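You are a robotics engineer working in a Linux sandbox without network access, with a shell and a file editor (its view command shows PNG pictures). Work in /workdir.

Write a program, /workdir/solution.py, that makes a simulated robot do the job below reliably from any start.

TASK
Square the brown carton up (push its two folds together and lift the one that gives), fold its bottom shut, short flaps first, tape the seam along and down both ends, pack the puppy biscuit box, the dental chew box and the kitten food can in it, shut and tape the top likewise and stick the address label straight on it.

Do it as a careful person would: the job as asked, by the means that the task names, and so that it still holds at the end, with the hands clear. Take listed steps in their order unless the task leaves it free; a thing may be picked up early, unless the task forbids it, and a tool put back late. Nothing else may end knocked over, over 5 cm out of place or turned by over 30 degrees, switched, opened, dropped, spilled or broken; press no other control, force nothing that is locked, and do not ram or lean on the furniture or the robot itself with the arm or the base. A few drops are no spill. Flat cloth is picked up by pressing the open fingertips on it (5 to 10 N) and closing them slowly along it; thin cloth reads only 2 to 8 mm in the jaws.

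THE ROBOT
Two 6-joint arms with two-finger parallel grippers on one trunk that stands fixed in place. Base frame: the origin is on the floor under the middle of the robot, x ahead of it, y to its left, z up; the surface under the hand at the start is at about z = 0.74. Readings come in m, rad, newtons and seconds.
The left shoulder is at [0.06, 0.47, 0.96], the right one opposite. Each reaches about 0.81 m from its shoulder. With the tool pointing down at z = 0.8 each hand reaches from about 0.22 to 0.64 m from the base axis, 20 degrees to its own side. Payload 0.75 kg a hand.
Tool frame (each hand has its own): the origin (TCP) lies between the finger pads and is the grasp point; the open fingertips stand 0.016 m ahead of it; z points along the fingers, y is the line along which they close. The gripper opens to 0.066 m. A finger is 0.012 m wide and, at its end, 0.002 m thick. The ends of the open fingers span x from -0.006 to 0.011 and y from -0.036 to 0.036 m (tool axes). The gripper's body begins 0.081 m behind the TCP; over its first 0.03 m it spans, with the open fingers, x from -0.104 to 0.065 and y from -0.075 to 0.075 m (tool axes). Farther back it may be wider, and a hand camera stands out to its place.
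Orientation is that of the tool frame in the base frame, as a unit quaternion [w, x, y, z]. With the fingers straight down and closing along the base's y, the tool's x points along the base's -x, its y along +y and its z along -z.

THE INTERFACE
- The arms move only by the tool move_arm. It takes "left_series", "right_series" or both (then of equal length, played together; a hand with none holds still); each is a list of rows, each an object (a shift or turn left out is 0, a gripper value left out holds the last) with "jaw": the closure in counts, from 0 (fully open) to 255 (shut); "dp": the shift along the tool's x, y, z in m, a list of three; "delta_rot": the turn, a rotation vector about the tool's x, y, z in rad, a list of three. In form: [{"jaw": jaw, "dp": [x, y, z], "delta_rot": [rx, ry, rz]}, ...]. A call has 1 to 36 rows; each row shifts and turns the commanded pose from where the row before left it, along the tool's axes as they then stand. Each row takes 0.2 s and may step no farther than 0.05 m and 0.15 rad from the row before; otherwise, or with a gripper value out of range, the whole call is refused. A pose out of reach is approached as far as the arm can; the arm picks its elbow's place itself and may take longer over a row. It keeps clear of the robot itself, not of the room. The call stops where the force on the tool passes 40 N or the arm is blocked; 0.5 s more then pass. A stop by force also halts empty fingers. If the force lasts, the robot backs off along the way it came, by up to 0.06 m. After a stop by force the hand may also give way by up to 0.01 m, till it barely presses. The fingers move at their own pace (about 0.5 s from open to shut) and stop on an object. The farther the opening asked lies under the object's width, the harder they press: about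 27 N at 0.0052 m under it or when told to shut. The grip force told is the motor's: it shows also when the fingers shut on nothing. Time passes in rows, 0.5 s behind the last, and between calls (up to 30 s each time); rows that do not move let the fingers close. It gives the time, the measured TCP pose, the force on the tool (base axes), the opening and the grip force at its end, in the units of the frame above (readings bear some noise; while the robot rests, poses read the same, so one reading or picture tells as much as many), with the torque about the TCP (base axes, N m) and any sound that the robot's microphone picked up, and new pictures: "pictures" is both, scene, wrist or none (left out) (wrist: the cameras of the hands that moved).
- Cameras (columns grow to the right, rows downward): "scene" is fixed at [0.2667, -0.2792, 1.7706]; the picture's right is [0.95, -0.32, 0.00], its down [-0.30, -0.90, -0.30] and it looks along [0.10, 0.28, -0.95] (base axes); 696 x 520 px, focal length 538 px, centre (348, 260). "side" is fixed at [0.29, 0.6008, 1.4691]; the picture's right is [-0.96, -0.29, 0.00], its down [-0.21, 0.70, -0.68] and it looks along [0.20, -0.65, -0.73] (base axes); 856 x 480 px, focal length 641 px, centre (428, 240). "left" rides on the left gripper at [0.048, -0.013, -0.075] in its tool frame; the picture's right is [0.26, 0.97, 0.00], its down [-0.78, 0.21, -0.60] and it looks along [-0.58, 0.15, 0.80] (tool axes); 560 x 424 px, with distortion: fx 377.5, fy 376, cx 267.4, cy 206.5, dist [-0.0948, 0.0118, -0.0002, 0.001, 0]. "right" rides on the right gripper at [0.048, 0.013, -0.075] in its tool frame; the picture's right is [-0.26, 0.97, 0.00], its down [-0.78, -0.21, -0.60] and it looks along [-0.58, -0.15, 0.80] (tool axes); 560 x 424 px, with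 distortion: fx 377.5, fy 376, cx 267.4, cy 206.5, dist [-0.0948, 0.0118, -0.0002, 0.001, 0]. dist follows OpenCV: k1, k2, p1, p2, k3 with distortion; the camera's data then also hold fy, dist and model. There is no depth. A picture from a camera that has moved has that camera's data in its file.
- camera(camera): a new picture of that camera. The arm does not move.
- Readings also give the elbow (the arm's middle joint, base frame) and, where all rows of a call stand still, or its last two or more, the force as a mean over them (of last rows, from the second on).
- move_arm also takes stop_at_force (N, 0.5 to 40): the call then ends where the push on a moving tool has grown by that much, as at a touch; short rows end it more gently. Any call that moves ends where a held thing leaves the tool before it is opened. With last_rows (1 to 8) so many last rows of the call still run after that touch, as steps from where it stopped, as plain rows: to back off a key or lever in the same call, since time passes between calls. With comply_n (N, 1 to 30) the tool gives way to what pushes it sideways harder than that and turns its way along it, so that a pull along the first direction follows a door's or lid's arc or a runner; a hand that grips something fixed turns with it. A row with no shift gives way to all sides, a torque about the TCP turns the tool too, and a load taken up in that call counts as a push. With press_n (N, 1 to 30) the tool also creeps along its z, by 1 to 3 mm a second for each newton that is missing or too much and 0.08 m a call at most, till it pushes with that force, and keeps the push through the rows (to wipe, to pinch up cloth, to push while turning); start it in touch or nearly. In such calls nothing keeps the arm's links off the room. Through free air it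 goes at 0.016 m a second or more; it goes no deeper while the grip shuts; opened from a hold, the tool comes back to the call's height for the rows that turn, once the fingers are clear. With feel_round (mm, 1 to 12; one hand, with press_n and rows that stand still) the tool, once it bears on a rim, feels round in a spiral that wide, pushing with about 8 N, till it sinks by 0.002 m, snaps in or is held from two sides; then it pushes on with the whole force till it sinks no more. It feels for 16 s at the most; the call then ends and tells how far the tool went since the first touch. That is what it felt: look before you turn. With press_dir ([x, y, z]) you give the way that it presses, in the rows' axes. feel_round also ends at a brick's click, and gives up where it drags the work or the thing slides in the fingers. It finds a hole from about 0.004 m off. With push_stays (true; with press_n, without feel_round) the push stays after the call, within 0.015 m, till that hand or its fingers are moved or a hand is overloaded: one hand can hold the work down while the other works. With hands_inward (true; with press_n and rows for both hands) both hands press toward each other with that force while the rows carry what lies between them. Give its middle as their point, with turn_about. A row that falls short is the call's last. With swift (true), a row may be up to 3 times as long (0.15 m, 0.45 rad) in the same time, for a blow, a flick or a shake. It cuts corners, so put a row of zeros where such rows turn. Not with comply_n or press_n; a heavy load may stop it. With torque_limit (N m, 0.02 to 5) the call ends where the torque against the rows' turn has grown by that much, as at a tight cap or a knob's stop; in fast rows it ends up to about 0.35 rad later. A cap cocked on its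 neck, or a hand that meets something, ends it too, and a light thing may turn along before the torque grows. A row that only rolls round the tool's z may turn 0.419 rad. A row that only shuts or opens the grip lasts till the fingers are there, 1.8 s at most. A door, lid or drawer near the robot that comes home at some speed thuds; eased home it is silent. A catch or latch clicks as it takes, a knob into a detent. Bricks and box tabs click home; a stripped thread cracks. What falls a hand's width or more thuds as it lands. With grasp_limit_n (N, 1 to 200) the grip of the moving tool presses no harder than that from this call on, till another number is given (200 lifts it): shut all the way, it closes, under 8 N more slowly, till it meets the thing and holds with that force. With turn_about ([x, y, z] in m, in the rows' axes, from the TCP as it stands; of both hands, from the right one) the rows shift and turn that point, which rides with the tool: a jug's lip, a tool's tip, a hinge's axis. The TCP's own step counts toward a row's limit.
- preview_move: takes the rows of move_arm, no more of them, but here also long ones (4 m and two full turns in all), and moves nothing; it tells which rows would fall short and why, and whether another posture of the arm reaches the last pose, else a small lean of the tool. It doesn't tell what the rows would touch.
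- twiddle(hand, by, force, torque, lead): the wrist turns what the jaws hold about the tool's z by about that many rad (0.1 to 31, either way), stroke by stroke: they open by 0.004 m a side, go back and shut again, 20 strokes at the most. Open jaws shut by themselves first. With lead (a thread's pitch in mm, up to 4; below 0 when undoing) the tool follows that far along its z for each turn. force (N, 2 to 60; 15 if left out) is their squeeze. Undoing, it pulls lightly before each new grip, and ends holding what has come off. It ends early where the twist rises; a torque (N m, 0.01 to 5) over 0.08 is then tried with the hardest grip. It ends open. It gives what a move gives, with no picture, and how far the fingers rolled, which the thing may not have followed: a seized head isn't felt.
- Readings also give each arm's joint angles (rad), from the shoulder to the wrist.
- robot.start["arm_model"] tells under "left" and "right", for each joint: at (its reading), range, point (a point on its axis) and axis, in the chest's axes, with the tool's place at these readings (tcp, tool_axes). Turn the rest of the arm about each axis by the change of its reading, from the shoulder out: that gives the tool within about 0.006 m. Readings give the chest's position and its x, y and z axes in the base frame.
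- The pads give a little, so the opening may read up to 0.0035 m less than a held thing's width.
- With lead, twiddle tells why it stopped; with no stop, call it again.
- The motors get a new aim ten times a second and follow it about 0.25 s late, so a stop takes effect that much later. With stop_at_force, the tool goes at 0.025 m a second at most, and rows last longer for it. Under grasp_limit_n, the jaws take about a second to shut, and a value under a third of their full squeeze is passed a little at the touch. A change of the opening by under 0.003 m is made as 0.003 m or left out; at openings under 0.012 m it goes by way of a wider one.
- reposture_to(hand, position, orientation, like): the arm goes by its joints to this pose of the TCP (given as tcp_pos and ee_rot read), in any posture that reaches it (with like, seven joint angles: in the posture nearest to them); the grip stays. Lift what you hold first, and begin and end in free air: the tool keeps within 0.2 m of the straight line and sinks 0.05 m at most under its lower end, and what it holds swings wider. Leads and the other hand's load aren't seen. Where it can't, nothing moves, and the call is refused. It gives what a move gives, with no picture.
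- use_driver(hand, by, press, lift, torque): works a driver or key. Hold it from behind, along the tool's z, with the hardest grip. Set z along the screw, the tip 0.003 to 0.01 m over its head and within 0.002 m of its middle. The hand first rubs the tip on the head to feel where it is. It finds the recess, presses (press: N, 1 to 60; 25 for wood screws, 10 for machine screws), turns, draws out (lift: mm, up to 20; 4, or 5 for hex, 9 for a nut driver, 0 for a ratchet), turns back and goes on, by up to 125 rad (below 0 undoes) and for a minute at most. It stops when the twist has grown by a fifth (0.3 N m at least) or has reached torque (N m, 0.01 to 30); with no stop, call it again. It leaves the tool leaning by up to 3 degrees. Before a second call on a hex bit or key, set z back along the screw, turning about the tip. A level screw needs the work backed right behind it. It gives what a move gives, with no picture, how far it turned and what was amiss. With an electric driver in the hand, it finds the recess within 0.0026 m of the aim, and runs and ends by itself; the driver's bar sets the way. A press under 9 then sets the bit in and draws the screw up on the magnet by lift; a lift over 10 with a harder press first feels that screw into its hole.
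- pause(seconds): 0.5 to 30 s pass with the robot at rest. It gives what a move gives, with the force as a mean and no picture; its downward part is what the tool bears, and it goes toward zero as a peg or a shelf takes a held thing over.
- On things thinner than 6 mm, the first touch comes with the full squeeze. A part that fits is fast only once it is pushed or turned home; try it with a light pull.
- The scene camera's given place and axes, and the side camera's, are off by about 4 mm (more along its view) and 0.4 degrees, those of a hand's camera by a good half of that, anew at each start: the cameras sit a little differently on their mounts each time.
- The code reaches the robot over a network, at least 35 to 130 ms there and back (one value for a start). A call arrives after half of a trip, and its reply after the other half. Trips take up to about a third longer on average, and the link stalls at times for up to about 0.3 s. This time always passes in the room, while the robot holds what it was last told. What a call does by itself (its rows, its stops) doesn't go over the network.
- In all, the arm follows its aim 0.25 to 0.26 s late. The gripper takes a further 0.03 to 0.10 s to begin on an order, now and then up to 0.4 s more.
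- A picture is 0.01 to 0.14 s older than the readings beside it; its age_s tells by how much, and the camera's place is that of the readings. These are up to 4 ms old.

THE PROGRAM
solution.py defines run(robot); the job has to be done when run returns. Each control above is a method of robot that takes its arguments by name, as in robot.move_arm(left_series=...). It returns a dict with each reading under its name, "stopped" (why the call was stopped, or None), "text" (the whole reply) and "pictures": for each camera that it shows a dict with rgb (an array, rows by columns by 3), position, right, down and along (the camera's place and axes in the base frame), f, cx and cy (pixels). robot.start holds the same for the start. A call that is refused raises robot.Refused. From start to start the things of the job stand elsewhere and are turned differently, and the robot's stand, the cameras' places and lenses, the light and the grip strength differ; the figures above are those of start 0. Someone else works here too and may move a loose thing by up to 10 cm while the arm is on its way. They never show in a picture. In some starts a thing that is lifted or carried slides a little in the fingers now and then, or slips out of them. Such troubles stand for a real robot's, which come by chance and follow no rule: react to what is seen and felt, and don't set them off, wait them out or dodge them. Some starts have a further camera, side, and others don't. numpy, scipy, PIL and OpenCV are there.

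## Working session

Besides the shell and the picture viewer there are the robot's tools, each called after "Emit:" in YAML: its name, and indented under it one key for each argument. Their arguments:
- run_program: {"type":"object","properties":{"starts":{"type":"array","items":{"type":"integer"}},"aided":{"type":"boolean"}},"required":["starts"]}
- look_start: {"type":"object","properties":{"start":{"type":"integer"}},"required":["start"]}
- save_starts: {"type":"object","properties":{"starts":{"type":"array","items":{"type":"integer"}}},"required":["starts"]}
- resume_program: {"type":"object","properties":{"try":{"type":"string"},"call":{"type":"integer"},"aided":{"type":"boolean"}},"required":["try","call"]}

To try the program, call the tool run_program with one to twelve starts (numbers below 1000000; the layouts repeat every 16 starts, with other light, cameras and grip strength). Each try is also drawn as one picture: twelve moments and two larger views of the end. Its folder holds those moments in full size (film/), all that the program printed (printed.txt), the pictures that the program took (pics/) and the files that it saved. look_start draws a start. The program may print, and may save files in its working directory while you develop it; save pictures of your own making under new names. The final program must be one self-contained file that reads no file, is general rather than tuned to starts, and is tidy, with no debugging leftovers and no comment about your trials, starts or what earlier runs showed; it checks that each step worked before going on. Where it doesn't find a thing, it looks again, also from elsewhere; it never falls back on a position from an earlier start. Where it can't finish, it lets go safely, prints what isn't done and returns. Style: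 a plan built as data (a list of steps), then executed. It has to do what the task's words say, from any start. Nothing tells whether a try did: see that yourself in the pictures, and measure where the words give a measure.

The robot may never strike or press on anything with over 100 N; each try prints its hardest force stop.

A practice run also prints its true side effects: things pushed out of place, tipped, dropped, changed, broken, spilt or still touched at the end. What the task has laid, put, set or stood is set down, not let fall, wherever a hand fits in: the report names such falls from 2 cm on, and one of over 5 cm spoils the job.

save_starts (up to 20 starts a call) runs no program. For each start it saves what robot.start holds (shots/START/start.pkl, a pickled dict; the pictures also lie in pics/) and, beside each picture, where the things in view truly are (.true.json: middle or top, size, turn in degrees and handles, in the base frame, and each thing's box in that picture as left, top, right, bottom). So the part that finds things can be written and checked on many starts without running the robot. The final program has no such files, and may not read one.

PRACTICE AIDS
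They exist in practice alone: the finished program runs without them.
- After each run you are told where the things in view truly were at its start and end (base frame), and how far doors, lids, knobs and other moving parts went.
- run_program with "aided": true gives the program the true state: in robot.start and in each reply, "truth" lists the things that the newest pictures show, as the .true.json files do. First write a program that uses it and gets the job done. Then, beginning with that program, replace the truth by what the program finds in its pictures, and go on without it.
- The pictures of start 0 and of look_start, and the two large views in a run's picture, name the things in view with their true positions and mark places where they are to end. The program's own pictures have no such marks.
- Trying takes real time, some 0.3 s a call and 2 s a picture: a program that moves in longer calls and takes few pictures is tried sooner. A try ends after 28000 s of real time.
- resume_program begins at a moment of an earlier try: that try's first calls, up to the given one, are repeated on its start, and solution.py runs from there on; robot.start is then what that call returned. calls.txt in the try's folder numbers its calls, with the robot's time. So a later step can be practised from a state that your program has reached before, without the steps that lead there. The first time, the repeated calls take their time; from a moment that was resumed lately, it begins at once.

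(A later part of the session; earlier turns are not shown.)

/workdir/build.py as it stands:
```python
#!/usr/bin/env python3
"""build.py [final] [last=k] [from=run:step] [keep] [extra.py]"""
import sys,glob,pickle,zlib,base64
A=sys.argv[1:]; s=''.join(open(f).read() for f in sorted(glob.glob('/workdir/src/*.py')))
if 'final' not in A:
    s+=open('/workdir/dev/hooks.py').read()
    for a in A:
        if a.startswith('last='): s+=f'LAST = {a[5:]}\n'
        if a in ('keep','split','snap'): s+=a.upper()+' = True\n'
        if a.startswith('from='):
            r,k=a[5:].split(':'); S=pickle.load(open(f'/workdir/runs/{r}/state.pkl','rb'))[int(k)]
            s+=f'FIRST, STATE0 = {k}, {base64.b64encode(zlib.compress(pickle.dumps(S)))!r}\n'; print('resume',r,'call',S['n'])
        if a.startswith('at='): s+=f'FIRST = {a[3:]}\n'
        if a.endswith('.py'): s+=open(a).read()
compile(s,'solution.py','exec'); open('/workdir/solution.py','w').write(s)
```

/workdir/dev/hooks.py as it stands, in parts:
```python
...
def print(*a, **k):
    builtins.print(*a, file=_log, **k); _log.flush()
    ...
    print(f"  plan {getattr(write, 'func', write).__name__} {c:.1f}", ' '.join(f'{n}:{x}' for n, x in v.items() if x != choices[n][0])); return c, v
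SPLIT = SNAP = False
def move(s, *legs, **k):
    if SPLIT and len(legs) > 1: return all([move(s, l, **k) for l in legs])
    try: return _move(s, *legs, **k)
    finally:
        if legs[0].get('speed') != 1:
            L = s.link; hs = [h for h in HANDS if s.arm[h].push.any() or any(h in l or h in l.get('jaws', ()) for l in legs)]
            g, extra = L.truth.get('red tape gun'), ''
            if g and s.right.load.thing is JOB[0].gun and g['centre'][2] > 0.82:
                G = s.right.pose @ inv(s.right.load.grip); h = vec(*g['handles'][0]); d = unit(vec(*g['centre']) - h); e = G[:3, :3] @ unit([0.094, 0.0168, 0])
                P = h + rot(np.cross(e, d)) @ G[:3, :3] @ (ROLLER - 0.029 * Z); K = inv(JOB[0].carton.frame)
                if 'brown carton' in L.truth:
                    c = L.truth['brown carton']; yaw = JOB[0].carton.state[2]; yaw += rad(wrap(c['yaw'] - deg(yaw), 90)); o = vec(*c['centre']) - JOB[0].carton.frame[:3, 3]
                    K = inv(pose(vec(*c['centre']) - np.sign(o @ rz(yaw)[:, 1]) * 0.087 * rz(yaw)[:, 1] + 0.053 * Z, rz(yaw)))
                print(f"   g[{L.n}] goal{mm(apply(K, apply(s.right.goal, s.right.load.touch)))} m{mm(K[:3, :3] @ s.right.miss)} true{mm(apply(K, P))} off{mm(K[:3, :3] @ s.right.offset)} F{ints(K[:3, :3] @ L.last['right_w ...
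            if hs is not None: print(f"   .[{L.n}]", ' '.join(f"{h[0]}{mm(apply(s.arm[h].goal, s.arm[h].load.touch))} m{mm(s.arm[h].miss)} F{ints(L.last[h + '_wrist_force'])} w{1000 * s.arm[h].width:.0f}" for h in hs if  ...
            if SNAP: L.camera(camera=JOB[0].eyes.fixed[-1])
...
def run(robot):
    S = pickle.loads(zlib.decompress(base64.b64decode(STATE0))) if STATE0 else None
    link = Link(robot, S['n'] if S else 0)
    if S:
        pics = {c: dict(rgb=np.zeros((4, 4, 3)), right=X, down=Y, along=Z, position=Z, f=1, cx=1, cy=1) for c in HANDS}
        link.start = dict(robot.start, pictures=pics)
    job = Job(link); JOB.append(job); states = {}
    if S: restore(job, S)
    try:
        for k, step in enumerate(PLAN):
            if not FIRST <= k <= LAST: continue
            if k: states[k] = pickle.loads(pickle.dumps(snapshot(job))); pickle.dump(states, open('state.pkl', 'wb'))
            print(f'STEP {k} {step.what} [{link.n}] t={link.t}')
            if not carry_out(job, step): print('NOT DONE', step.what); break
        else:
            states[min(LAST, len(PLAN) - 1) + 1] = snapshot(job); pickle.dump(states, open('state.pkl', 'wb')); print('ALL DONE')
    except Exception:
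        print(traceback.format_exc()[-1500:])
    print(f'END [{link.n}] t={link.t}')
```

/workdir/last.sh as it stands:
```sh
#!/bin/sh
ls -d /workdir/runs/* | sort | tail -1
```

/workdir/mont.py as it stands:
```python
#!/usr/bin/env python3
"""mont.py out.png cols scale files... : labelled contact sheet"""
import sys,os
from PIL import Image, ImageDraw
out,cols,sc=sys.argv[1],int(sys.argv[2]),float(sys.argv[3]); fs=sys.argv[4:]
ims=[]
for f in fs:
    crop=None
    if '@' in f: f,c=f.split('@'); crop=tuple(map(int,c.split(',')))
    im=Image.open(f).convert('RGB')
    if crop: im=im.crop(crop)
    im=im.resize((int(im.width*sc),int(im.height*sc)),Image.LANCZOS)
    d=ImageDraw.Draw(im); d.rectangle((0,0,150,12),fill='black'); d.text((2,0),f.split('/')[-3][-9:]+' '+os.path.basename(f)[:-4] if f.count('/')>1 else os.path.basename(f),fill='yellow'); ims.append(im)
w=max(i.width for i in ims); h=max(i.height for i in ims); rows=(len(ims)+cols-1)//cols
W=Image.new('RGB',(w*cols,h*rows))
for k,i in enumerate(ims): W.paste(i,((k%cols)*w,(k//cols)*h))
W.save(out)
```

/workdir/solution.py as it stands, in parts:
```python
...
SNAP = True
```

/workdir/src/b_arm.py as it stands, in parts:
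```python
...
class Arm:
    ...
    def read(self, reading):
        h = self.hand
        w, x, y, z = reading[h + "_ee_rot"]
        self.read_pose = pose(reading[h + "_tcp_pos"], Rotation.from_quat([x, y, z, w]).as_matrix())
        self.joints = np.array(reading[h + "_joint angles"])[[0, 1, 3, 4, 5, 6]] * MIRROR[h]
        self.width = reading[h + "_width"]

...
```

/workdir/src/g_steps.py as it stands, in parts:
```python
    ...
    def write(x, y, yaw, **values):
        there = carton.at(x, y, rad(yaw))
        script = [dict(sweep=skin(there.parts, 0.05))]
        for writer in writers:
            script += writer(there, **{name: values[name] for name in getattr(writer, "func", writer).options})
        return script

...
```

Emit:
resume_program:
  try: "103_start7"
  call: 225
  aided: true

```text
start 7: the program ran to its end; ended at 476 s after 44 calls; force stops 0; side effects: none; picture: runs/105_start7/film.png
truly, at the start (base frame, m): brown carton middle [0.444, -0.113, 0.742], turned -96.0 degrees; puppy biscuit box middle [0.48, 0.149, 0.759], turned 88.0 degrees; brown carton inside top [0.4, -0.109, 0.828], turned -96.0 degrees; dental chew box middle [0.335, 0.221, 0.756], turned 1.0 degrees; kitten food can middle [0.356, 0.087, 0.759], turned 114.0 degrees; address label middle [0.595, 0.13, 0.815], turned -105.0 degrees; blue ball middle [0.389, 0.301, 0.762], turned -90.0 degrees; orange ball middle [0.327, 0.301, 0.762], turned -90.0 degrees; brown carton front bottom flap middle [0.351, -0.104, 0.742], turned to 0.0 degrees (shut 90.0, open 0.0); brown carton left bottom flap middle [0.358, -0.069, 0.749], turned to 0.0 degrees (shut 90.0, open 0.0); brown carton back bottom flap middle [0.335, -0.273, 0.752],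 turned to 0.0 degrees (shut 90.0, open 0.0); brown carton left wall middle [0.448, -0.078, 0.749], turned to 2.0 degrees (shut 90.0, open 0.0); yellow ball middle [0.389, 0.363, 0.762], turned -90.0 degrees; thumb nut middle [0.47, 0.27, 0.747], turned -90.0 degrees; green ball middle [0.327, 0.363, 0.762], turned -90.0 degrees; ball stand middle [0.358, 0.332, 0.744], turned -90.0 degrees
truly, at the end (base frame, m): brown carton middle [0.431, -0.335, 0.792], turned -170.0 degrees; puppy biscuit box middle [0.48, 0.149, 0.759], turned 88.0 degrees; brown carton inside top [0.416, -0.249, 0.748], turned -170.0 degrees; dental chew box middle [0.335, 0.221, 0.756], turned 1.0 degrees; kitten food can middle [0.356, 0.087, 0.759], turned 114.0 degrees; address label middle [0.595, 0.13, 0.815], turned -105.0 degrees; brown carton right top flap middle [0.295, -0.271, 0.882], turned to 0.9 degrees (shut 90.0, open 0.0); brown carton back top flap middle [0.399, -0.166, 0.886], turned to 2.5 degrees (shut 90.0, open 0.0); brown carton front top flap middle [0.431, -0.334, 0.886], turned to 1.4 degrees (shut 90.0, open 0.0); brown carton right wall middle [0.295, -0.27, 0.792], turned to 89.3 degrees (shut 90.0, open 0.0); brown carton back wall middle [0.399, -0.164, 0.792], turned to 90.7 degrees (shut 90.0, open 0.0); brown carton left top flap middle [0.535, -0.228, 0.882], turned to -0.0 degrees (shut 90.0, open 0.0); brown carton right bottom flap middle [0.337, -0.263, 0.746], turned to 89.9 degrees (shut 90.0, open 0.0); brown carton back bottom flap middle [0.406, -0.206, 0.742], turned to 90.2 degrees (shut 90.0, open 0.0); brown carton front bottom flap middle [0.423, -0.292, 0.742], turned to 90.2 degrees (shut 90.0, open 0.0); brown carton left wall middle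 [0.535, -0.228, 0.792], turned to 89.3 degrees (shut 90.0, open 0.0)
truly, parts that move: brown carton front bottom flap turns from 90 (shut) to 0 (open) degrees: 0 at the start, 0 to 90.2 on the way, 90.2 at the end; brown carton left bottom flap turns from 90 (shut) to 0 (open) degrees: 0 at the start, 0 to 90 on the way, 89.9 at the end; brown carton back bottom flap turns from 90 (shut) to 0 (open) degrees: 0 at the start, 0 to 90.3 on the way, 90.2 at the end; brown carton left wall turns from 90 (shut) to 0 (open) degrees: 2 at the start, 2 to 89.3 on the way, 89.3 at the end; brown carton right bottom flap turns from 90 (shut) to 0 (open) degrees: 90 at the start, 89.9 to 90 on the way, 89.9 at the end; brown carton right wall turns from 90 (shut) to 0 (open) degrees: 89.1 at the start, 89.1 to 89.3 on the way, 89.3 at the end; brown carton back wall turns from 90 (shut) to 0 (open) degrees: 90.9 at the start, 90.7 to 90.9 on the way, 90.7 at the end; brown carton right top flap turns from 90 (shut) to 0 (open) degrees: 1.2 at the start, 0.9 to 1.3 on the way, 0.9 at the end
```

```bash
cd /workdir; d=$(./last.sh); cut -c1-140 $d/log.txt
```

```text
STEP 6 turn the carton over [225] t=0
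  plan turning_over 0.3 x:0.42 yaw:10 way:(-1, 166) left_tilt:30 last_tilt:22
   .[227] l[424,-42,857] m[-1,0,-3] F[-5,4,1] w0 r[326,-229,861] m[-1,0,-2] F[-1,-1,3] w60 C[335,-212,876] y-28 t90 wall=89 bb=90 fb=90 lb=9
   .[229] l[417,-56,857] m[1,-1,3] F[-4,4,2] w0 r[333,-215,861] m[1,0,1] F[-1,0,-1] w60 C[335,-212,876] y-28 t90 wall=89 bb=90 fb=90 lb=90 r
   .[231] l[417,-56,857] m[0,-2,0] F[5,10,-1] w0 r[333,-215,861] m[1,2,3] F[-6,-10,2] w60 C[335,-212,878] y-29 t90 wall=89 bb=90 fb=90 lb=90
   .[233] l[417,-56,926] m[1,-1,5] F[10,4,-2] w0 r[333,-215,930] m[0,3,-1] F[-2,-7,-3] w60 C[336,-209,943] y-29 t95 wall=89 bb=90 fb=90 lb=9
   .[235] l[417,-63,926] m[0,0,3] F[10,2,-1] w0 r[341,-227,930] m[-1,4,-3] F[-6,-8,2] w60 C[338,-218,940] y-26 t95 wall=89 bb=90 fb=90 lb=90
   .[237] l[416,-70,926] m[2,0,4] F[11,4,-2] w0 r[350,-238,930] m[-3,5,-4] F[-7,-9,1] w60 C[340,-226,938] y-23 t94 wall=89 bb=90 fb=90 lb=90
   .[239] l[415,-78,926] m[4,1,5] F[10,4,-1] w0 r[358,-249,930] m[-3,6,-4] F[-6,-8,1] w60 C[344,-236,935] y-20 t93 wall=89 bb=90 fb=90 lb=90
   .[241] l[414,-86,926] m[2,0,5] F[8,4,-1] w0 r[366,-260,930] m[-3,4,-5] F[-4,-9,0] w60 C[349,-248,931] y-16 t91 wall=89 bb=90 fb=90 lb=90 
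   .[243] l[413,-94,926] m[4,0,7] F[8,5,-1] w0 r[375,-271,930] m[-3,4,-5] F[-4,-9,0] w60 C[356,-259,927] y-13 t91 wall=89 bb=90 fb=90 lb=90 
   .[245] l[411,-103,926] m[4,1,6] F[7,5,-2] w0 r[384,-281,930] m[-2,4,-5] F[-4,-9,0] w60 C[364,-271,923] y-28 t90 wall=89 bb=90 fb=90 lb=90
   .[247] l[410,-112,926] m[5,1,5] F[4,6,-1] w0 r[392,-291,930] m[-2,4,-5] F[-4,-9,0] w60 C[373,-282,918] y174 t90 wall=89 bb=90 fb=90 lb=90
   .[249] l[409,-121,926] m[5,1,6] F[5,6,-2] w0 r[401,-301,930] m[-2,3,-5] F[-2,-9,-1] w60 C[383,-294,914] y177 t89 wall=89 bb=90 fb=90 lb=9
   .[251] l[408,-130,926] m[5,1,7] F[5,6,-1] w0 r[410,-311,930] m[-1,2,-4] F[0,-9,-4] w60 C[395,-305,910] y-180 t90 wall=89 bb=90 fb=90 lb=9
   .[253] l[407,-140,926] m[-2,-5,10] F[-1,5,-1] w0 r[418,-320,930] m[-3,6,-3] F[0,-3,-1] w60 C[419,-317,826] y-176 t92 wall=89 bb=90 bt=7 f
   .[255] l[405,-150,926] m[-16,-13,11] F[-4,7,3] w0 r[427,-329,930] m[-7,18,0] F[-1,-1,-1] w60 C[421,-317,792] y-171 t90 wall=89 bb=90 bt=1
   .[257] l[404,-160,926] m[-12,-11,11] F[-3,7,2] w0 r[435,-338,930] m[-8,19,-2] F[-2,0,2] w60 C[423,-326,792] y-171 t90 wall=89 bb=90 bt=9 
   .[259] l[404,-160,803] m[8,-10,42] F[-7,23,19] w0 r[435,-338,807] m[3,-9,-4] F[0,-16,2] w60 C[429,-345,792] y-172 t90 wall=89 bb=90 fb=90
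   .[261] l[401,-140,803] m[0,-2,6] F[3,-5,-2] w0 r[439,-357,807] m[-1,2,-4] F[-3,0,1] w60 C[431,-335,792] y-170 t90 wall=89 bb=90 fb=90 lb=
   .[263] l[397,-120,903] m[-2,-1,8] F[2,-4,-2] w0 r[442,-377,907] m[0,2,-3] F[1,2,-2] w60 C[431,-335,792] y-170 t90 wall=89 bb=90 fb=90  
  see[269] brown carton q0.79/1 [414,-250] [11,90,-1,2,0,2] err[-1,0,1] 0.6 | C[431,-335,792] y-170 t90 wall=89 bb=90 fb=90 rb=90 
ALL DONE
END [269] t=475.1
```

```bash
cd /workdir; d=$(./last.sh); python3 mont.py v/a.png 3 1.6 $(for n in 282 290 296 298 300 302; do echo $d/pics/${n}_side.png@280,60,620,420; done); sed -n 268,305p $d/calls.txt | cut -c1-150 | tail -12
```

```text
268 475.5 s camera
269 475.7 s cameraTraceback (most recent call last):
  File "/workdir/mont.py", line 10, in <module>
    im=Image.open(f).convert('RGB')
       ~~~~~~~~~~^^^
    fp = builtins.open(filename, "rb")
FileNotFoundError: [Errno 2] No such file or directory: '/workdir/runs/105_start7/pics/298_side.png'
```

View /workdir/v/a.png

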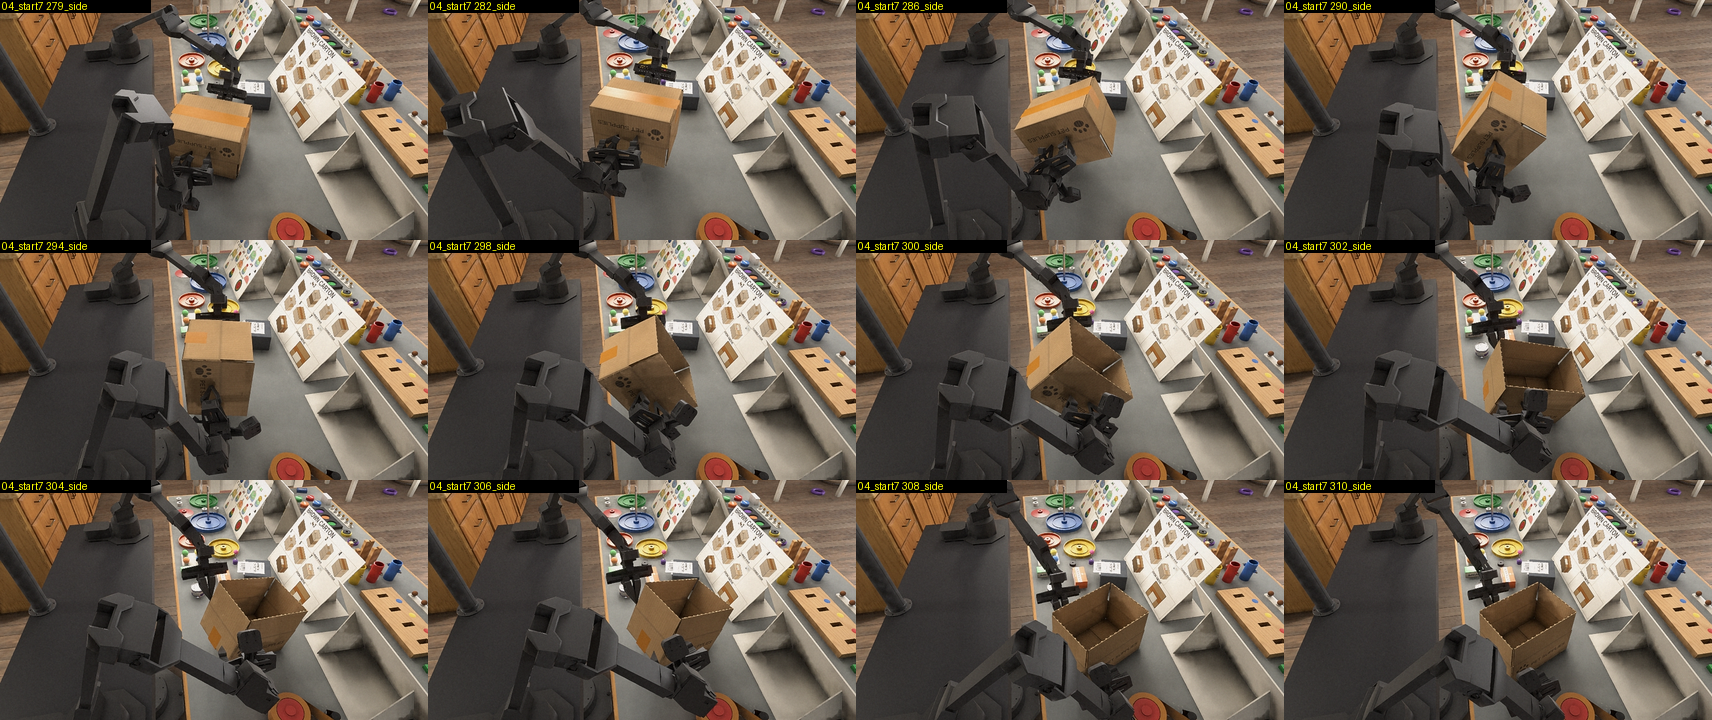

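```bash
cd /workdir; d=$(./last.sh); F=($(ls $d/pics/*_side.png)); echo ${#F[@]} ${F[@]##*/}; python3 mont.py v/a.png 3 1.6 $(for n in 4 8 11 12 13 14; do echo ${F[$n]}@280,60,620,420; done)
```

```text
21 273_side.png 276_side.png 278_side.png 280_side.png 282_side.png 284_side.png 286_side.png 288_side.png 290_side.png 292_side.png 294_side.png 296_side.png 299_side.png 301_side.png 303_side.png 305_side.png 307_side.png 309_side.png 311_side.png 313_side.png 318_side.png
```

View /workdir/v/a.png

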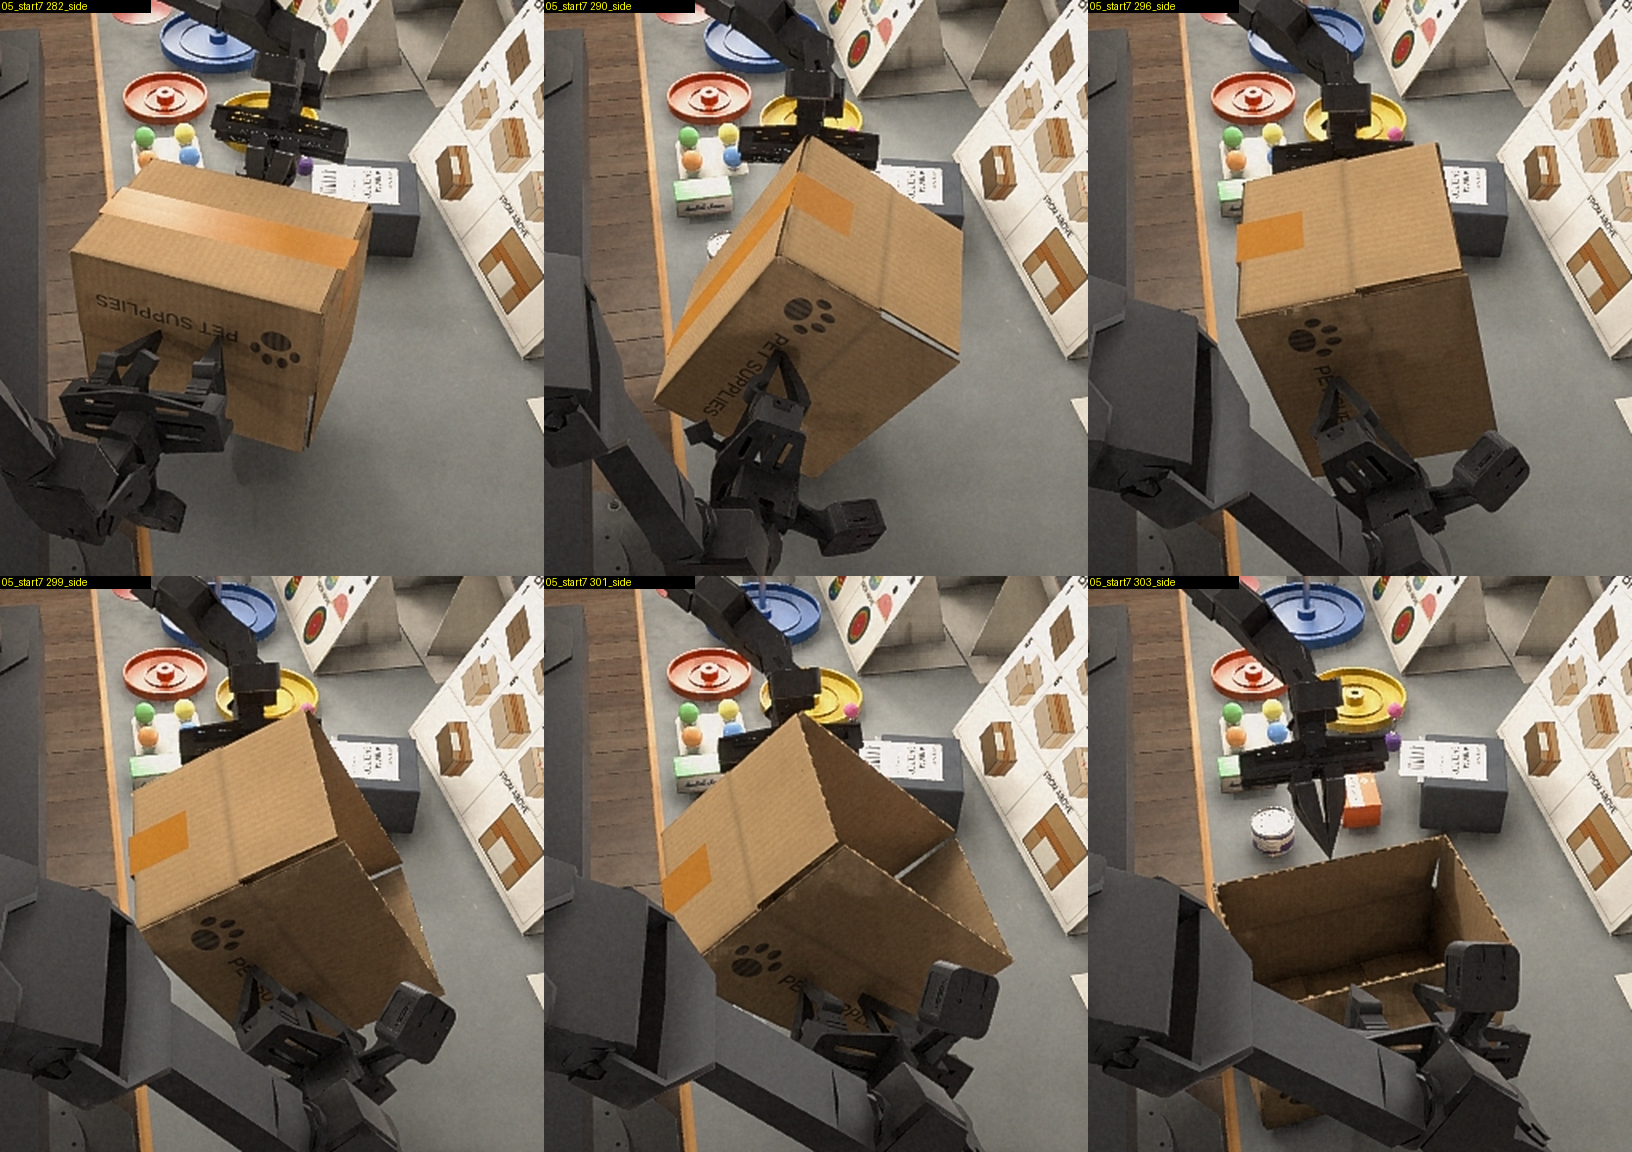

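```bash
cd /workdir; python3 - <<'E'
s=open('build.py').read()
s=s.replace("""        if a.endswith('.py')""","""        if a.startswith('split='): s+=f'SPLITS = ({a[6:]},)\\n'
        if a.endswith('.py')""")
open('build.py','w').write(s)
s=open('dev/hooks.py').read()
s=s.replace("SPLIT = SNAP = False","SPLIT = SNAP = False; SPLITS = (); NOW = [0]")
s=s.replace("if SPLIT and len(legs) > 1","if (SPLIT or NOW[0] in SPLITS) and len(legs) > 1")
s=s.replace("            print(f'STEP {k}","            NOW[0] = k; print(f'STEP {k}")
open('dev/hooks.py','w').write(s)
E
./build.py last=6 split=2,6
```

```text
(no output)
```

Emit:
run_program:
  starts: [0,1,2,3]
  aided: true

```text
start 0: the program ran to its end; ended at 145 s after 86 calls; force stops 0; side effects: none; picture: runs/106_start0/film.png
truly, at the start (base frame, m): brown carton middle [0.46, -0.113, 0.742], turned -90.0 degrees; puppy biscuit box middle [0.445, 0.137, 0.759], turned -86.0 degrees; brown carton inside top [0.415, -0.113, 0.828], turned -90.0 degrees; dental chew box middle [0.316, 0.192, 0.756], turned 68.0 degrees; kitten food can middle [0.369, 0.095, 0.759], turned -88.0 degrees; address label middle [0.575, 0.147, 0.815], turned -90.0 degrees; brown carton left bottom flap middle [0.37, -0.077, 0.749], turned to 0.0 degrees (shut 90.0, open 0.0); brown carton front bottom flap middle [0.366, -0.113, 0.742], turned to 0.0 degrees (shut 90.0, open 0.0); brown carton left wall middle [0.46, -0.077, 0.749], turned to 2.0 degrees (shut 90.0, open 0.0); orange ball middle [0.327, 0.301, 0.762], turned -90.0 degrees; brown carton back bottom flap middle [0.366, -0.282, 0.752], turned to 0.0 degrees (shut 90.0, open 0.0); blue ball middle [0.389, 0.301, 0.762], turned -90.0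 degrees; brown carton back wall middle [0.46, -0.282, 0.752], turned to 178.0 degrees (shut 90.0, open 0.0); brown carton left top flap middle [0.55, -0.077, 0.749], turned to 0.0 degrees (shut 90.0, open 0.0); brown carton front top flap middle [0.554, -0.113, 0.742], turned to 0.0 degrees (shut 90.0, open 0.0); thumb nut middle [0.47, 0.27, 0.747], turned -90.0 degrees
truly, at the end (base frame, m): brown carton middle [0.445, -0.145, 0.742], turned -80.0 degrees; puppy biscuit box middle [0.445, 0.137, 0.759], turned -86.0 degrees; brown carton inside top [0.401, -0.153, 0.828], turned -80.0 degrees; dental chew box middle [0.316, 0.192, 0.756], turned 68.0 degrees; kitten food can middle [0.369, 0.095, 0.759], turned -88.0 degrees; address label middle [0.575, 0.147, 0.815], turned -90.0 degrees; brown carton left wall middle [0.438, -0.111, 0.749], turned to 2.0 degrees (shut 90.0, open 0.0); brown carton left bottom flap middle [0.35, -0.127, 0.749], turned to 0.0 degrees (shut 90.0, open 0.0); brown carton back bottom flap middle [0.383, -0.329, 0.751], turned to 0.3 degrees (shut 90.0, open 0.0); brown carton front bottom flap middle [0.352, -0.162, 0.742], turned to -0.0 degrees (shut 90.0, open 0.0); brown carton left top flap middle [0.527, -0.094, 0.749], turned to 0.0 degrees (shut 90.0, open 0.0); brown carton front top flap middle [0.537, -0.128, 0.742], turned to 0.0 degrees (shut 90.0, open 0.0); brown carton back wall middle [0.475, -0.312, 0.752], turned to 178.0 degrees (shut 90.0, open 0.0); brown carton back top flap middle [0.568, -0.295, 0.752], turned to 0.0 degrees (shut 90.0, open 0.0); red tape gun middle [0.474, -0.515, 0.769], turned 5.0 degrees; label feeder middle [0.601, 0.147, 0.777], turned -90.0 degrees
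truly, parts that move: brown carton left bottom flap turns from 90 (shut) to 0 (open) degrees: 0 at the start, 0 to 0 on the way, 0 at the end; brown carton front bottom flap turns from 90 (shut) to 0 (open) degrees: 0 at the start, 0 to 0 on the way, -0 at the end; brown carton left wall turns from 90 (shut) to 0 (open) degrees: 2 at the start, 2 to 2 on the way, 2 at the end; brown carton back bottom flap turns from 90 (shut) to 0 (open) degrees: 0 at the start, 0 to 0.3 on the way, 0.3 at the end; brown carton back wall turns from 90 (shut) to 0 (open) degrees: 178 at the start, 178 to 178 on the way, 178 at the end; brown carton left top flap turns from 90 (shut) to 0 (open) degrees: 0 at the start, 0 to 0 on the way, 0 at the end; brown carton front top flap turns from 90 (shut) to 0 (open) degrees: 0 at the start, 0 to 0 on the way, 0 at the end; brown carton back top flap turns from 90 (shut) to 0 (open) degrees: 0 at the start, 0 to 0 on the way, 0 at the end

start 1: the program ran to its end; ended at 515 s after 234 calls; force stops 2, the hardest at 47 N; side effects: none; picture: runs/106_start1/film.png
truly, at the start (base frame, m): brown carton middle [0.46, -0.113, 0.742], turned -90.0 degrees; puppy biscuit box middle [0.481, 0.086, 0.759], turned 70.0 degrees; brown carton inside top [0.415, -0.113, 0.828], turned -90.0 degrees; dental chew box middle [0.313, 0.223, 0.756], turned 93.0 degrees; kitten food can middle [0.317, 0.087, 0.759], turned 77.0 degrees; address label middle [0.575, 0.147, 0.815], turned -90.0 degrees; brown carton left bottom flap middle [0.37, -0.077, 0.749], turned to 0.0 degrees (shut 90.0, open 0.0); brown carton front bottom flap middle [0.366, -0.113, 0.742], turned to 0.0 degrees (shut 90.0, open 0.0); brown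 carton back bottom flap middle [0.366, -0.282, 0.752], turned to 0.0 degrees (shut 90.0, open 0.0); brown carton left wall middle [0.46, -0.077, 0.749], turned to 2.0 degrees (shut 90.0, open 0.0); orange ball middle [0.327, 0.301, 0.762], turned -90.0 degrees; brown carton right bottom flap middle [0.37, -0.318, 0.745], turned to -0.0 degrees (shut 90.0, open 0.0); brown carton back wall middle [0.46, -0.282, 0.752], turned to 178.0 degrees (shut 90.0, open 0.0); blue ball middle [0.389, 0.301, 0.762], turned -90.0 degrees; brown carton right wall middle [0.46, -0.318, 0.745], turned to 2.0 degrees (shut 90.0, open 0.0); brown carton left top flap middle [0.55, -0.077, 0.749], turned to 0.0 degrees (shut 90.0, open 0.0)
truly, at the end (base frame, m): brown carton middle [0.418, -0.251, 0.792], turned -168.0 degrees; puppy biscuit box middle [0.481, 0.086, 0.759], turned 70.0 degrees; brown carton inside top [0.4, -0.166, 0.748], turned -168.0 degrees; dental chew box middle [0.313, 0.223, 0.756], turned 93.0 degrees; kitten food can middle [0.317, 0.087, 0.759], turned 77.0 degrees; address label middle [0.575, 0.147, 0.815], turned -90.0 degrees; brown carton back top flap middle [0.379, -0.086, 0.886], turned to 5.7 degrees (shut 90.0, open 0.0); brown carton right top flap middle [0.279, -0.193, 0.882], turned to 0.3 degrees (shut 90.0, open 0.0); brown carton front top flap middle [0.418, -0.25, 0.886], turned to 1.4 degrees (shut 90.0, open 0.0); brown carton left top flap middle [0.517, -0.141, 0.882], turned to -0.3 degrees (shut 90.0, open 0.0); brown carton back wall middle [0.378, -0.082, 0.792], turned to 91.0 degrees (shut 90.0, open 0.0); brown carton right wall middle [0.279, -0.193, 0.792], turned to 89.0 degrees (shut 90.0, open 0.0); brown carton right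 bottom flap middle [0.321, -0.183, 0.746], turned to 89.9 degrees (shut 90.0, open 0.0); brown carton back bottom flap middle [0.387, -0.124, 0.742], turned to 90.1 degrees (shut 90.0, open 0.0); brown carton left wall middle [0.517, -0.141, 0.792], turned to 89.0 degrees (shut 90.0, open 0.0); brown carton front bottom flap middle [0.409, -0.209, 0.742], turned to 90.1 degrees (shut 90.0, open 0.0)
truly, parts that move: brown carton left bottom flap turns from 90 (shut) to 0 (open) degrees: 0 at the start, 0 to 138.3 on the way, 89.9 at the end; brown carton front bottom flap turns from 90 (shut) to 0 (open) degrees: 0 at the start, -0.4 to 90.3 on the way, 90.1 at the end; brown carton back bottom flap turns from 90 (shut) to 0 (open) degrees: 0 at the start, 0 to 90.3 on the way, 90.1 at the end; brown carton left wall turns from 90 (shut) to 0 (open) degrees: 2 at the start, 2 to 135 on the way, 89 at the end; brown carton right bottom flap turns from 90 (shut) to 0 (open) degrees: -0 at the start, -0 to 137.4 on the way, 89.9 at the end; brown carton back wall turns from 90 (shut) to 0 (open) degrees: 178 at the start, 45 to 178 on the way, 91 at the end; brown carton right wall turns from 90 (shut) to 0 (open) degrees: 2 at the start, 2 to 135 on the way, 89 at the end; brown carton left top flap turns from 90 (shut) to 0 (open) degrees: 0 at the start, -0.4 to 0 on the way, -0.3 at the end

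start 2: the program ran to its end; ended at 167 s after 94 calls; force stops 0; side effects: none; picture: runs/106_start2/film.png
truly, at the start (base frame, m): brown carton middle [0.412, -0.149, 0.742], turned -92.0 degrees; puppy biscuit box middle [0.422, 0.121, 0.759], turned 24.0 degrees; brown carton inside top [0.368, -0.147, 0.828], turned -92.0 degrees; dental chew box middle [0.388, 0.031, 0.756], turned -9.0 degrees; kitten food can middle [0.287, 0.036, 0.759], turned -108.0 degrees; address label middle [0.535, 0.052, 0.815], turned -94.0 degrees; brown carton back top flap middle [0.501, -0.321, 0.752], turned to 0.0 degrees (shut 90.0, open 0.0); brown carton back wall middle [0.407, -0.319, 0.752], turned to 178.0 degrees (shut 90.0, open 0.0); blue ball middle [0.339, 0.251, 0.762], turned -90.0 degrees; thumb nut middle [0.42, 0.221, 0.747], turned -90.0 degrees; orange ball middle [0.277, 0.251, 0.762], turned -90.0 degrees; brown carton back bottom flap middle [0.314, -0.316, 0.752], turned to 0.0 degrees (shut 90.0, open 0.0); brown carton left bottom flap middle [0.324, -0.111, 0.749], turned to 0.0 degrees (shut 90.0, open 0.0); pompom teaser middle [0.51, 0.217, 0.778], turned -90.0 degrees; label feeder middle [0.561, 0.051, 0.777], turned -94.0 degrees; brown carton left wall middle [0.413, -0.114, 0.749], turned to 2.0 degrees (shut 90.0, open 0.0)
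truly, at the end (base frame, m): brown carton middle [0.374, -0.201, 0.742], turned -77.0 degrees; puppy biscuit box middle [0.422, 0.121, 0.759], turned 24.0 degrees; brown carton inside top [0.331, -0.211, 0.828], turned -77.0 degrees; dental chew box middle [0.391, 0.035, 0.756], turned -9.0 degrees; kitten food can middle [0.287, 0.036, 0.759], turned -108.0 degrees; address label middle [0.535, 0.052, 0.815], turned -94.0 degrees; brown carton left wall middle [0.366, -0.167, 0.749], turned to 2.0 degrees (shut 90.0, open 0.0); brown carton back bottom flap middle [0.322, -0.388, 0.751], turned to 0.4 degrees (shut 90.0, open 0.0); brown carton left bottom flap middle [0.279, -0.188, 0.749], turned to 0.0 degrees (shut 90.0, open 0.0); brown carton left top flap middle [0.454, -0.146, 0.749], turned to 0.0 degrees (shut 90.0, open 0.0); brown carton front bottom flap middle [0.283, -0.223, 0.742], turned to 0.0 degrees (shut 90.0, open 0.0); brown carton front top flap middle [0.466, -0.179, 0.742], turned to 0.0 degrees (shut 90.0, open 0.0); brown carton back wall middle [0.414, -0.366, 0.752], turned to 178.0 degrees (shut 90.0, open 0.0); brown carton back top flap middle [0.505, -0.345, 0.752], turned to 0.0 degrees (shut 90.0, open 0.0); red tape gun middle [0.422, -0.546, 0.769], turned 3.0 degrees; label feeder middle [0.561, 0.051, 0.777], turned -94.0 degrees
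truly, parts that move: brown carton back top flap turns from 90 (shut) to 0 (open) degrees: 0 at the start, 0 to 0 on the way, 0 at the end; brown carton back wall turns from 90 (shut) to 0 (open) degrees: 178 at the start, 178 to 178 on the way, 178 at the end; brown carton back bottom flap turns from 90 (shut) to 0 (open) degrees: 0 at the start, 0 to 0.4 on the way, 0.4 at the end; brown carton left bottom flap turns from 90 (shut) to 0 (open) degrees: 0 at the start, 0 to 0 on the way, 0 at the end; brown carton left wall turns from 90 (shut) to 0 (open) degrees: 2 at the start, 2 to 2 on the way, 2 at the end; brown carton right bottom flap turns from 90 (shut) to 0 (open) degrees: -0 at the start, -0 to -0 on the way, 0 at the end; brown carton right top flap turns from 90 (shut) to 0 (open) degrees: -0 at the start, -0 to -0 on the way, 0 at the end; brown carton front bottom flap turns from 90 (shut) to 0 (open) degrees: 0 at the start, 0 to 0 on the way, 0 at the end

start 3: the program ran to its end; ended at 402 s after 177 calls; force stops 0; side effects: none; picture: runs/106_start3/film.png
truly, at the start (base frame, m): brown carton middle [0.373, -0.189, 0.742], turned -88.0 degrees; puppy biscuit box middle [0.408, 0.07, 0.759], turned -117.0 degrees; brown carton inside top [0.328, -0.191, 0.828], turned -88.0 degrees; dental chew box middle [0.319, 0.175, 0.756], turned -173.0 degrees; kitten food can middle [0.293, 0.07, 0.759], turned -81.0 degrees; address label middle [0.544, 0.124, 0.815], turned -95.0 degrees; blue ball middle [0.339, 0.251, 0.762], turned -90.0 degrees; thumb nut middle [0.42, 0.221, 0.747], turned -90.0 degrees; orange ball middle [0.277, 0.251, 0.762], turned -90.0 degrees; brown carton left bottom flap middle [0.281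, -0.158, 0.749], turned to 0.0 degrees (shut 90.0, open 0.0); brown carton left wall middle [0.371, -0.154, 0.749], turned to 2.0 degrees (shut 90.0, open 0.0); pompom teaser middle [0.51, 0.217, 0.778], turned -90.0 degrees; brown carton front bottom flap middle [0.279, -0.193, 0.742], turned to 0.0 degrees (shut 90.0, open 0.0); label feeder middle [0.57, 0.121, 0.777], turned -95.0 degrees; ball stand middle [0.308, 0.283, 0.744], turned -90.0 degrees; yellow ball middle [0.339, 0.313, 0.762], turned -90.0 degrees
truly, at the end (base frame, m): brown carton middle [0.333, -0.219, 0.876], turned -17.0 degrees; puppy biscuit box middle [0.408, 0.07, 0.759], turned -117.0 degrees; brown carton inside top [0.358, -0.136, 0.921], turned -17.0 degrees; dental chew box middle [0.319, 0.175, 0.756], turned -173.0 degrees; kitten food can middle [0.293, 0.07, 0.759], turned -81.0 degrees; address label middle [0.544, 0.124, 0.815], turned -95.0 degrees; brown carton front bottom flap middle [0.343, -0.186, 0.953], turned to 53.3 degrees (shut 90.0, open 0.0); brown carton back bottom flap middle [0.377, -0.087, 0.953], turned to 53.3 degrees (shut 90.0, open 0.0); brown carton left bottom flap middle [0.284, -0.114, 0.924], turned to 88.5 degrees (shut 90.0, open 0.0); brown carton left wall middle [0.243, -0.101, 0.876], turned to 88.7 degrees (shut 90.0, open 0.0); brown carton back wall middle [0.387, -0.054, 0.876], turned to 91.3 degrees (shut 90.0, open 0.0); brown carton right bottom flap middle [0.435, -0.159, 0.924], turned to 88.5 degrees (shut 90.0, open 0.0); brown carton front top flap middle [0.333, -0.218, 0.783], turned to 1.4 degrees (shut 90.0, open 0.0); brown carton right wall middle [0.476, -0.172, 0.876], turned to 88.7 degrees (shut 90.0, open 0.0);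 brown carton left top flap middle [0.243, -0.101, 0.787], turned to 0.0 degrees (shut 90.0, open 0.0); brown carton back top flap middle [0.387, -0.054, 0.783], turned to -0.5 degrees (shut 90.0, open 0.0)
truly, parts that move: brown carton left bottom flap turns from 90 (shut) to 0 (open) degrees: 0 at the start, 0 to 137.2 on the way, 88.5 at the end; brown carton left wall turns from 90 (shut) to 0 (open) degrees: 2 at the start, 2 to 135 on the way, 88.7 at the end; brown carton front bottom flap turns from 90 (shut) to 0 (open) degrees: 0 at the start, 0 to 90.3 on the way, 53.3 at the end; brown carton back wall turns from 90 (shut) to 0 (open) degrees: 178 at the start, 45 to 178 on the way, 91.3 at the end; brown carton back bottom flap turns from 90 (shut) to 0 (open) degrees: 0 at the start, 0 to 90.3 on the way, 53.3 at the end; brown carton back top flap turns from 90 (shut) to 0 (open) degrees: 0 at the start, -3.3 to 1.8 on the way, -0.5 at the end; brown carton left top flap turns from 90 (shut) to 0 (open) degrees: 0 at the start, 0 to 0 on the way, 0 at the end; brown carton front top flap turns from 90 (shut) to 0 (open) degrees: 0 at the start, -0.7 to 2.5 on the way, 1.4 at the end
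```

```bash
cd /workdir; cut -c1-165 runs/106_start0/log.txt | head -50; echo; grep -v '^   \.\[' runs/106_start2/log.txt | cut -c1-150 | head -30
```

```text
STEP 0 find the things [0] t=0
  see[30] brown carton q0.70/1 [463,-111] [90,178,0,0,0,0] err[3,1,0] 0.3 | C[460,-113,742] y-90 t0 
  see[30] tape gun q0.77/3 [385,-541] 4 err[3,0] -0.8 z0.769 t0
  see[30] address labe q0.64/3 [577,149] 0 err[2,2] 0.1 z0.815 t0
  see[30] puppy biscui q0.73/2 [446,138] 94 err[1,1] 0.2 z0.759 t0
  see[30] dental chew  q0.83/3 [316,192] -113 err[0,0] -0.5 z0.756 t0
  see[30] kitten food  q0.84/4 [370,95] 0 err[1,0] -2.0 z0.759 t0
STEP 1 square the carton up [30] t=56.5
  plan squaring 0.5 along:0.035 right_tilt:15 left_roll:-1 slide:0.09
  see[33] brown carton q0.69/1 [463,-109] [90,178,0,0,0,0] err[3,3,0] 0.4 | C[460,-113,742] y-90 t0 wall=2 
   .[34] l[427,21,761] m[0,3,-2] F[0,0,2] w0 r[428,-390,776] m[-1,0,0] F[1,0,1] w40 C[460,-113,742] y-90 t0 wall=2  
   .[35] l[427,21,741] m[-1,1,0] F[-4,6,8] w0 r[428,-392,748] m[-3,0,1] F[-14,-4,20] w39 C[460,-113,742] y-90 t0 wall=2  
   .[36] l[427,21,741] m[0,0,1] F[-5,8,10] w0 r[428,-392,748] m[-3,0,1] F[-9,-1,13] w39 C[460,-113,742] y-90 t0 wall=2  
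   .[37] l[427,12,741] m[-14,-22,5] F[-2,2,1] w0 r[427,-359,836] m[-2,17,3] F[1,0,-2] w40 C[447,-141,742] y-80 t0 wall=2  
   .[38] l[427,24,743] m[3,-1,4] F[2,-4,-2] w0 r[428,-393,758] m[4,1,1] F[2,0,-2] w40 C[445,-145,745] y-80 t2 wall=2  
Trouble, trying to square the carton up: the carton's fold did not come up.
   .[39] l[429,22,807] m[1,0,2] F[2,0,-2] w0 r[432,-392,819] m[-1,0,-2] F[0,1,-2] w40 C[445,-145,742] y-80 t0 wall=2  
  see[44] brown carton q0.69/1 [448,-143] [101,178,0,0,0,0] err[4,2,0] 0.7 | C[445,-145,742] y-80 t0 wall=2 
  plan squaring 2050.6 along:-0.035 right_tilt:-15 slide:0.05
Trouble, trying to square the carton up: the arms have no room for squaring.
   .[45] l[385,-58,1013] m[-2,-1,1] F[0,-1,-3] w66 r[337,-285,1014] m[-1,0,0] F[0,-1,-3] w66 C[445,-145,742] y-80 t0 wall=2  
  see[50] brown carton q0.70/1 [448,-143] [101,178,0,0,0,0] err[4,2,0] 0.7 | C[445,-145,742] y-80 t0 wall=2 
  plan squaring 2048.8 along:-0.035 right_tilt:-15 slide:0.05
Trouble, trying to square the carton up: the arms have no room for squaring.
   .[51] l[389,-89,1008] m[-1,0,-1] F[-5,6,-2] w66 r[330,-307,1012] m[-1,2,1] F[0,1,-2] w66 C[445,-145,742] y-80 t0 wall=2  
  see[56] brown carton q0.69/1 [448,-143] [101,178,0,0,0,0] err[4,2,0] 0.7 | C[445,-145,742] y-80 t0 wall=2 
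  plan squaring 2048.6 along:-0.035 right_tilt:-15 slide:0.05
Trouble, trying to square the carton up: the arms have no room for squaring.
   .[57] l[387,-88,1006] m[1,0,0] F[-4,6,-2] w66 r[331,-307,1013] m[-1,1,1] F[0,0,-1] w66 C[445,-145,742] y-80 t0 wall=2  
  see[62] brown carton q0.70/1 [448,-143] [101,178,0,0,0,0] err[4,2,0] 0.7 | C[445,-145,742] y-80 t0 wall=2 
  plan squaring 2049.0 along:-0.035 right_tilt:-15 slide:0.05
Trouble, trying to square the carton up: the arms have no room for squaring.
   .[63] l[390,-89,1011] m[0,0,0] F[-5,6,-1] w66 r[329,-307,1013] m[-1,1,1] F[0,-1,-2] w66 C[445,-145,742] y-80 t0 wall=2  
  see[68] brown carton q0.70/1 [448,-143] [101,178,0,0,0,0] err[4,2,0] 0.7 | C[445,-145,742] y-80 t0 wall=2 
  plan squaring 2048.6 along:-0.035 right_tilt:-15 slide:0.05
Trouble, trying to square the carton up: the arms have no room for squaring.
   .[69] l[391,-89,1013] m[-1,-1,-1] F[-4,5,-2] w66 r[330,-308,1015] m[0,-2,1] F[0,1,-2] w66 C[445,-145,742] y-80 t0 wall=2  
  see[74] brown carton q0.70/1 [448,-143] [101,178,0,0,0,0] err[4,2,0] 0.7 | C[445,-145,742] y-80 t0 wall=2 
  plan squaring 2048.8 along:-0.035 right_tilt:-15 slide:0.05
Trouble, trying to square the carton up: the arms have no room for squaring.
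   .[75] l[390,-89,1014] m[-1,1,-2] F[-4,5,-2] w66 r[332,-308,1012] m[0,-1,-1] F[1,0,-2] w66 C[445,-145,742] y-80 t0 wall=2  
  see[80] brown carton q0.69/1 [448,-143] [101,178,0,0,0,0] err[4,2,0] 0.7 | C[445,-145,742] y-80 t0 wall=2 
  plan squaring 2049.4 along:-0.035 right_tilt:-15 slide:0.05
Trouble, trying to square the carton up: the arms have no room for squaring.
   .[81] l[390,-87,1011] m[-1,-1,-1] F[-4,5,-2] w66 r[331,-307,1013] m[-1,0,1] F[0,1,-2] w66 C[445,-145,742] y-80 t0 wall=2  
  see[86] brown carton q0.69/1 [448,-143] [101,178,0,0,0,0] err[4,2,0] 0.7 | C[445,-145,742] y-80 t0 wall=2 
NOT DONE square the carton up
END [86] t=144.6

STEP 0 find the things [0] t=0
  see[30] brown carton q0.63/1 [406,-151] [88,178,0,0,0,0] err[-7,-2,0] -0.4 | C[412,-149,742] y-92 t0 
  see[30] tape gun q0.75/4 [320,-572] 13 err[-13,-2] -1.5 z0.769 t0
  see[30] address labe q0.73/4 [527,47] -4 err[-8,-5] -0.3 z0.815 t0
  see[30] puppy biscui q0.79/4 [418,116] -157 err[-4,-5] -0.8 z0.759 t0
  see[30] dental chew  q0.77/3 [383,28] 170 err[-5,-3] -0.9 z0.756 t0
  see[30] kitten food  q0.77/4 [282,32] 0 err[-5,-4] 18.0 z0.759 t0
STEP 1 square the carton up [30] t=55.2
  plan squaring 3.3 along:0.035 right_tilt:15 slide:0.12
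  see[33] brown carton q0.51/3 [408,-155] [87,178,0,0,0,0] err[-7,-6,0] -1.4 | C[412,-149,742] y-92 t0 wall=2 
Trouble, trying to square the carton up: the carton's fold did not come up.
  see[44] brown carton q0.70/1 [390,-178] [93,180,0,0,0,0] err[-7,-4,-2] 0.0 | C[396,-175,742] y-87 t0 wall=2 
  plan squaring 0.6 along:0.035 right_tilt:15 left_roll:-1 slide:0.09
  see[47] brown carton q0.52/4 [390,-178] [93,179,0,0,0,0] err[-7,-4,-1] -0.3 | C[396,-175,742] y-87 t0 wall=2 
Trouble, trying to square the carton up: the carton's fold did not come up.
  see[58] brown carton q0.70/1 [367,-203] [103,180,0,0,0,0] err[-8,-3,-2] -0.5 | C[374,-201,742] y-77 t0 wall=2 
  plan squaring 6642.9 along:0.035 right_tilt:15 slide:0.05
Trouble, trying to square the carton up: the arms have no room for squaring.
  see[64] brown carton q0.70/1 [368,-204] [103,180,0,0,0,0] err[-7,-3,-2] -0.2 | C[374,-201,742] y-77 t0 wall=2 
  plan squaring 6776.2 along:0.035 right_tilt:15 slide:0.05
Trouble, trying to square the carton up: the arms have no room for squaring.
  see[70] brown carton q0.70/1 [368,-204] [103,180,0,0,0,0] err[-7,-3,-3] -0.2 | C[374,-201,742] y-77 t0 wall=2 
  plan squaring 6792.1 along:0.035 right_tilt:15 slide:0.05
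Trouble, trying to square the carton up: the arms have no room for squaring.
  see[76] brown carton q0.69/1 [368,-204] [103,180,0,0,0,0] err[-7,-4,-3] -0.2 | C[374,-201,742] y-77 t0 wall=2 
  plan squaring 6759.0 along:0.035 right_tilt:15 slide:0.05
Trouble, trying to square the carton up: the arms have no room for squaring.
  see[82] brown carton q0.68/1 [368,-204] [103,180,0,0,0,0] err[-6,-3,-3] 0.0 | C[374,-201,742] y-77 t0 wall=2 
  plan squaring 7869.3 along:0.035 right_tilt:15 slide:0.05
Trouble, trying to square the carton up: the arms have no room for squaring.
```

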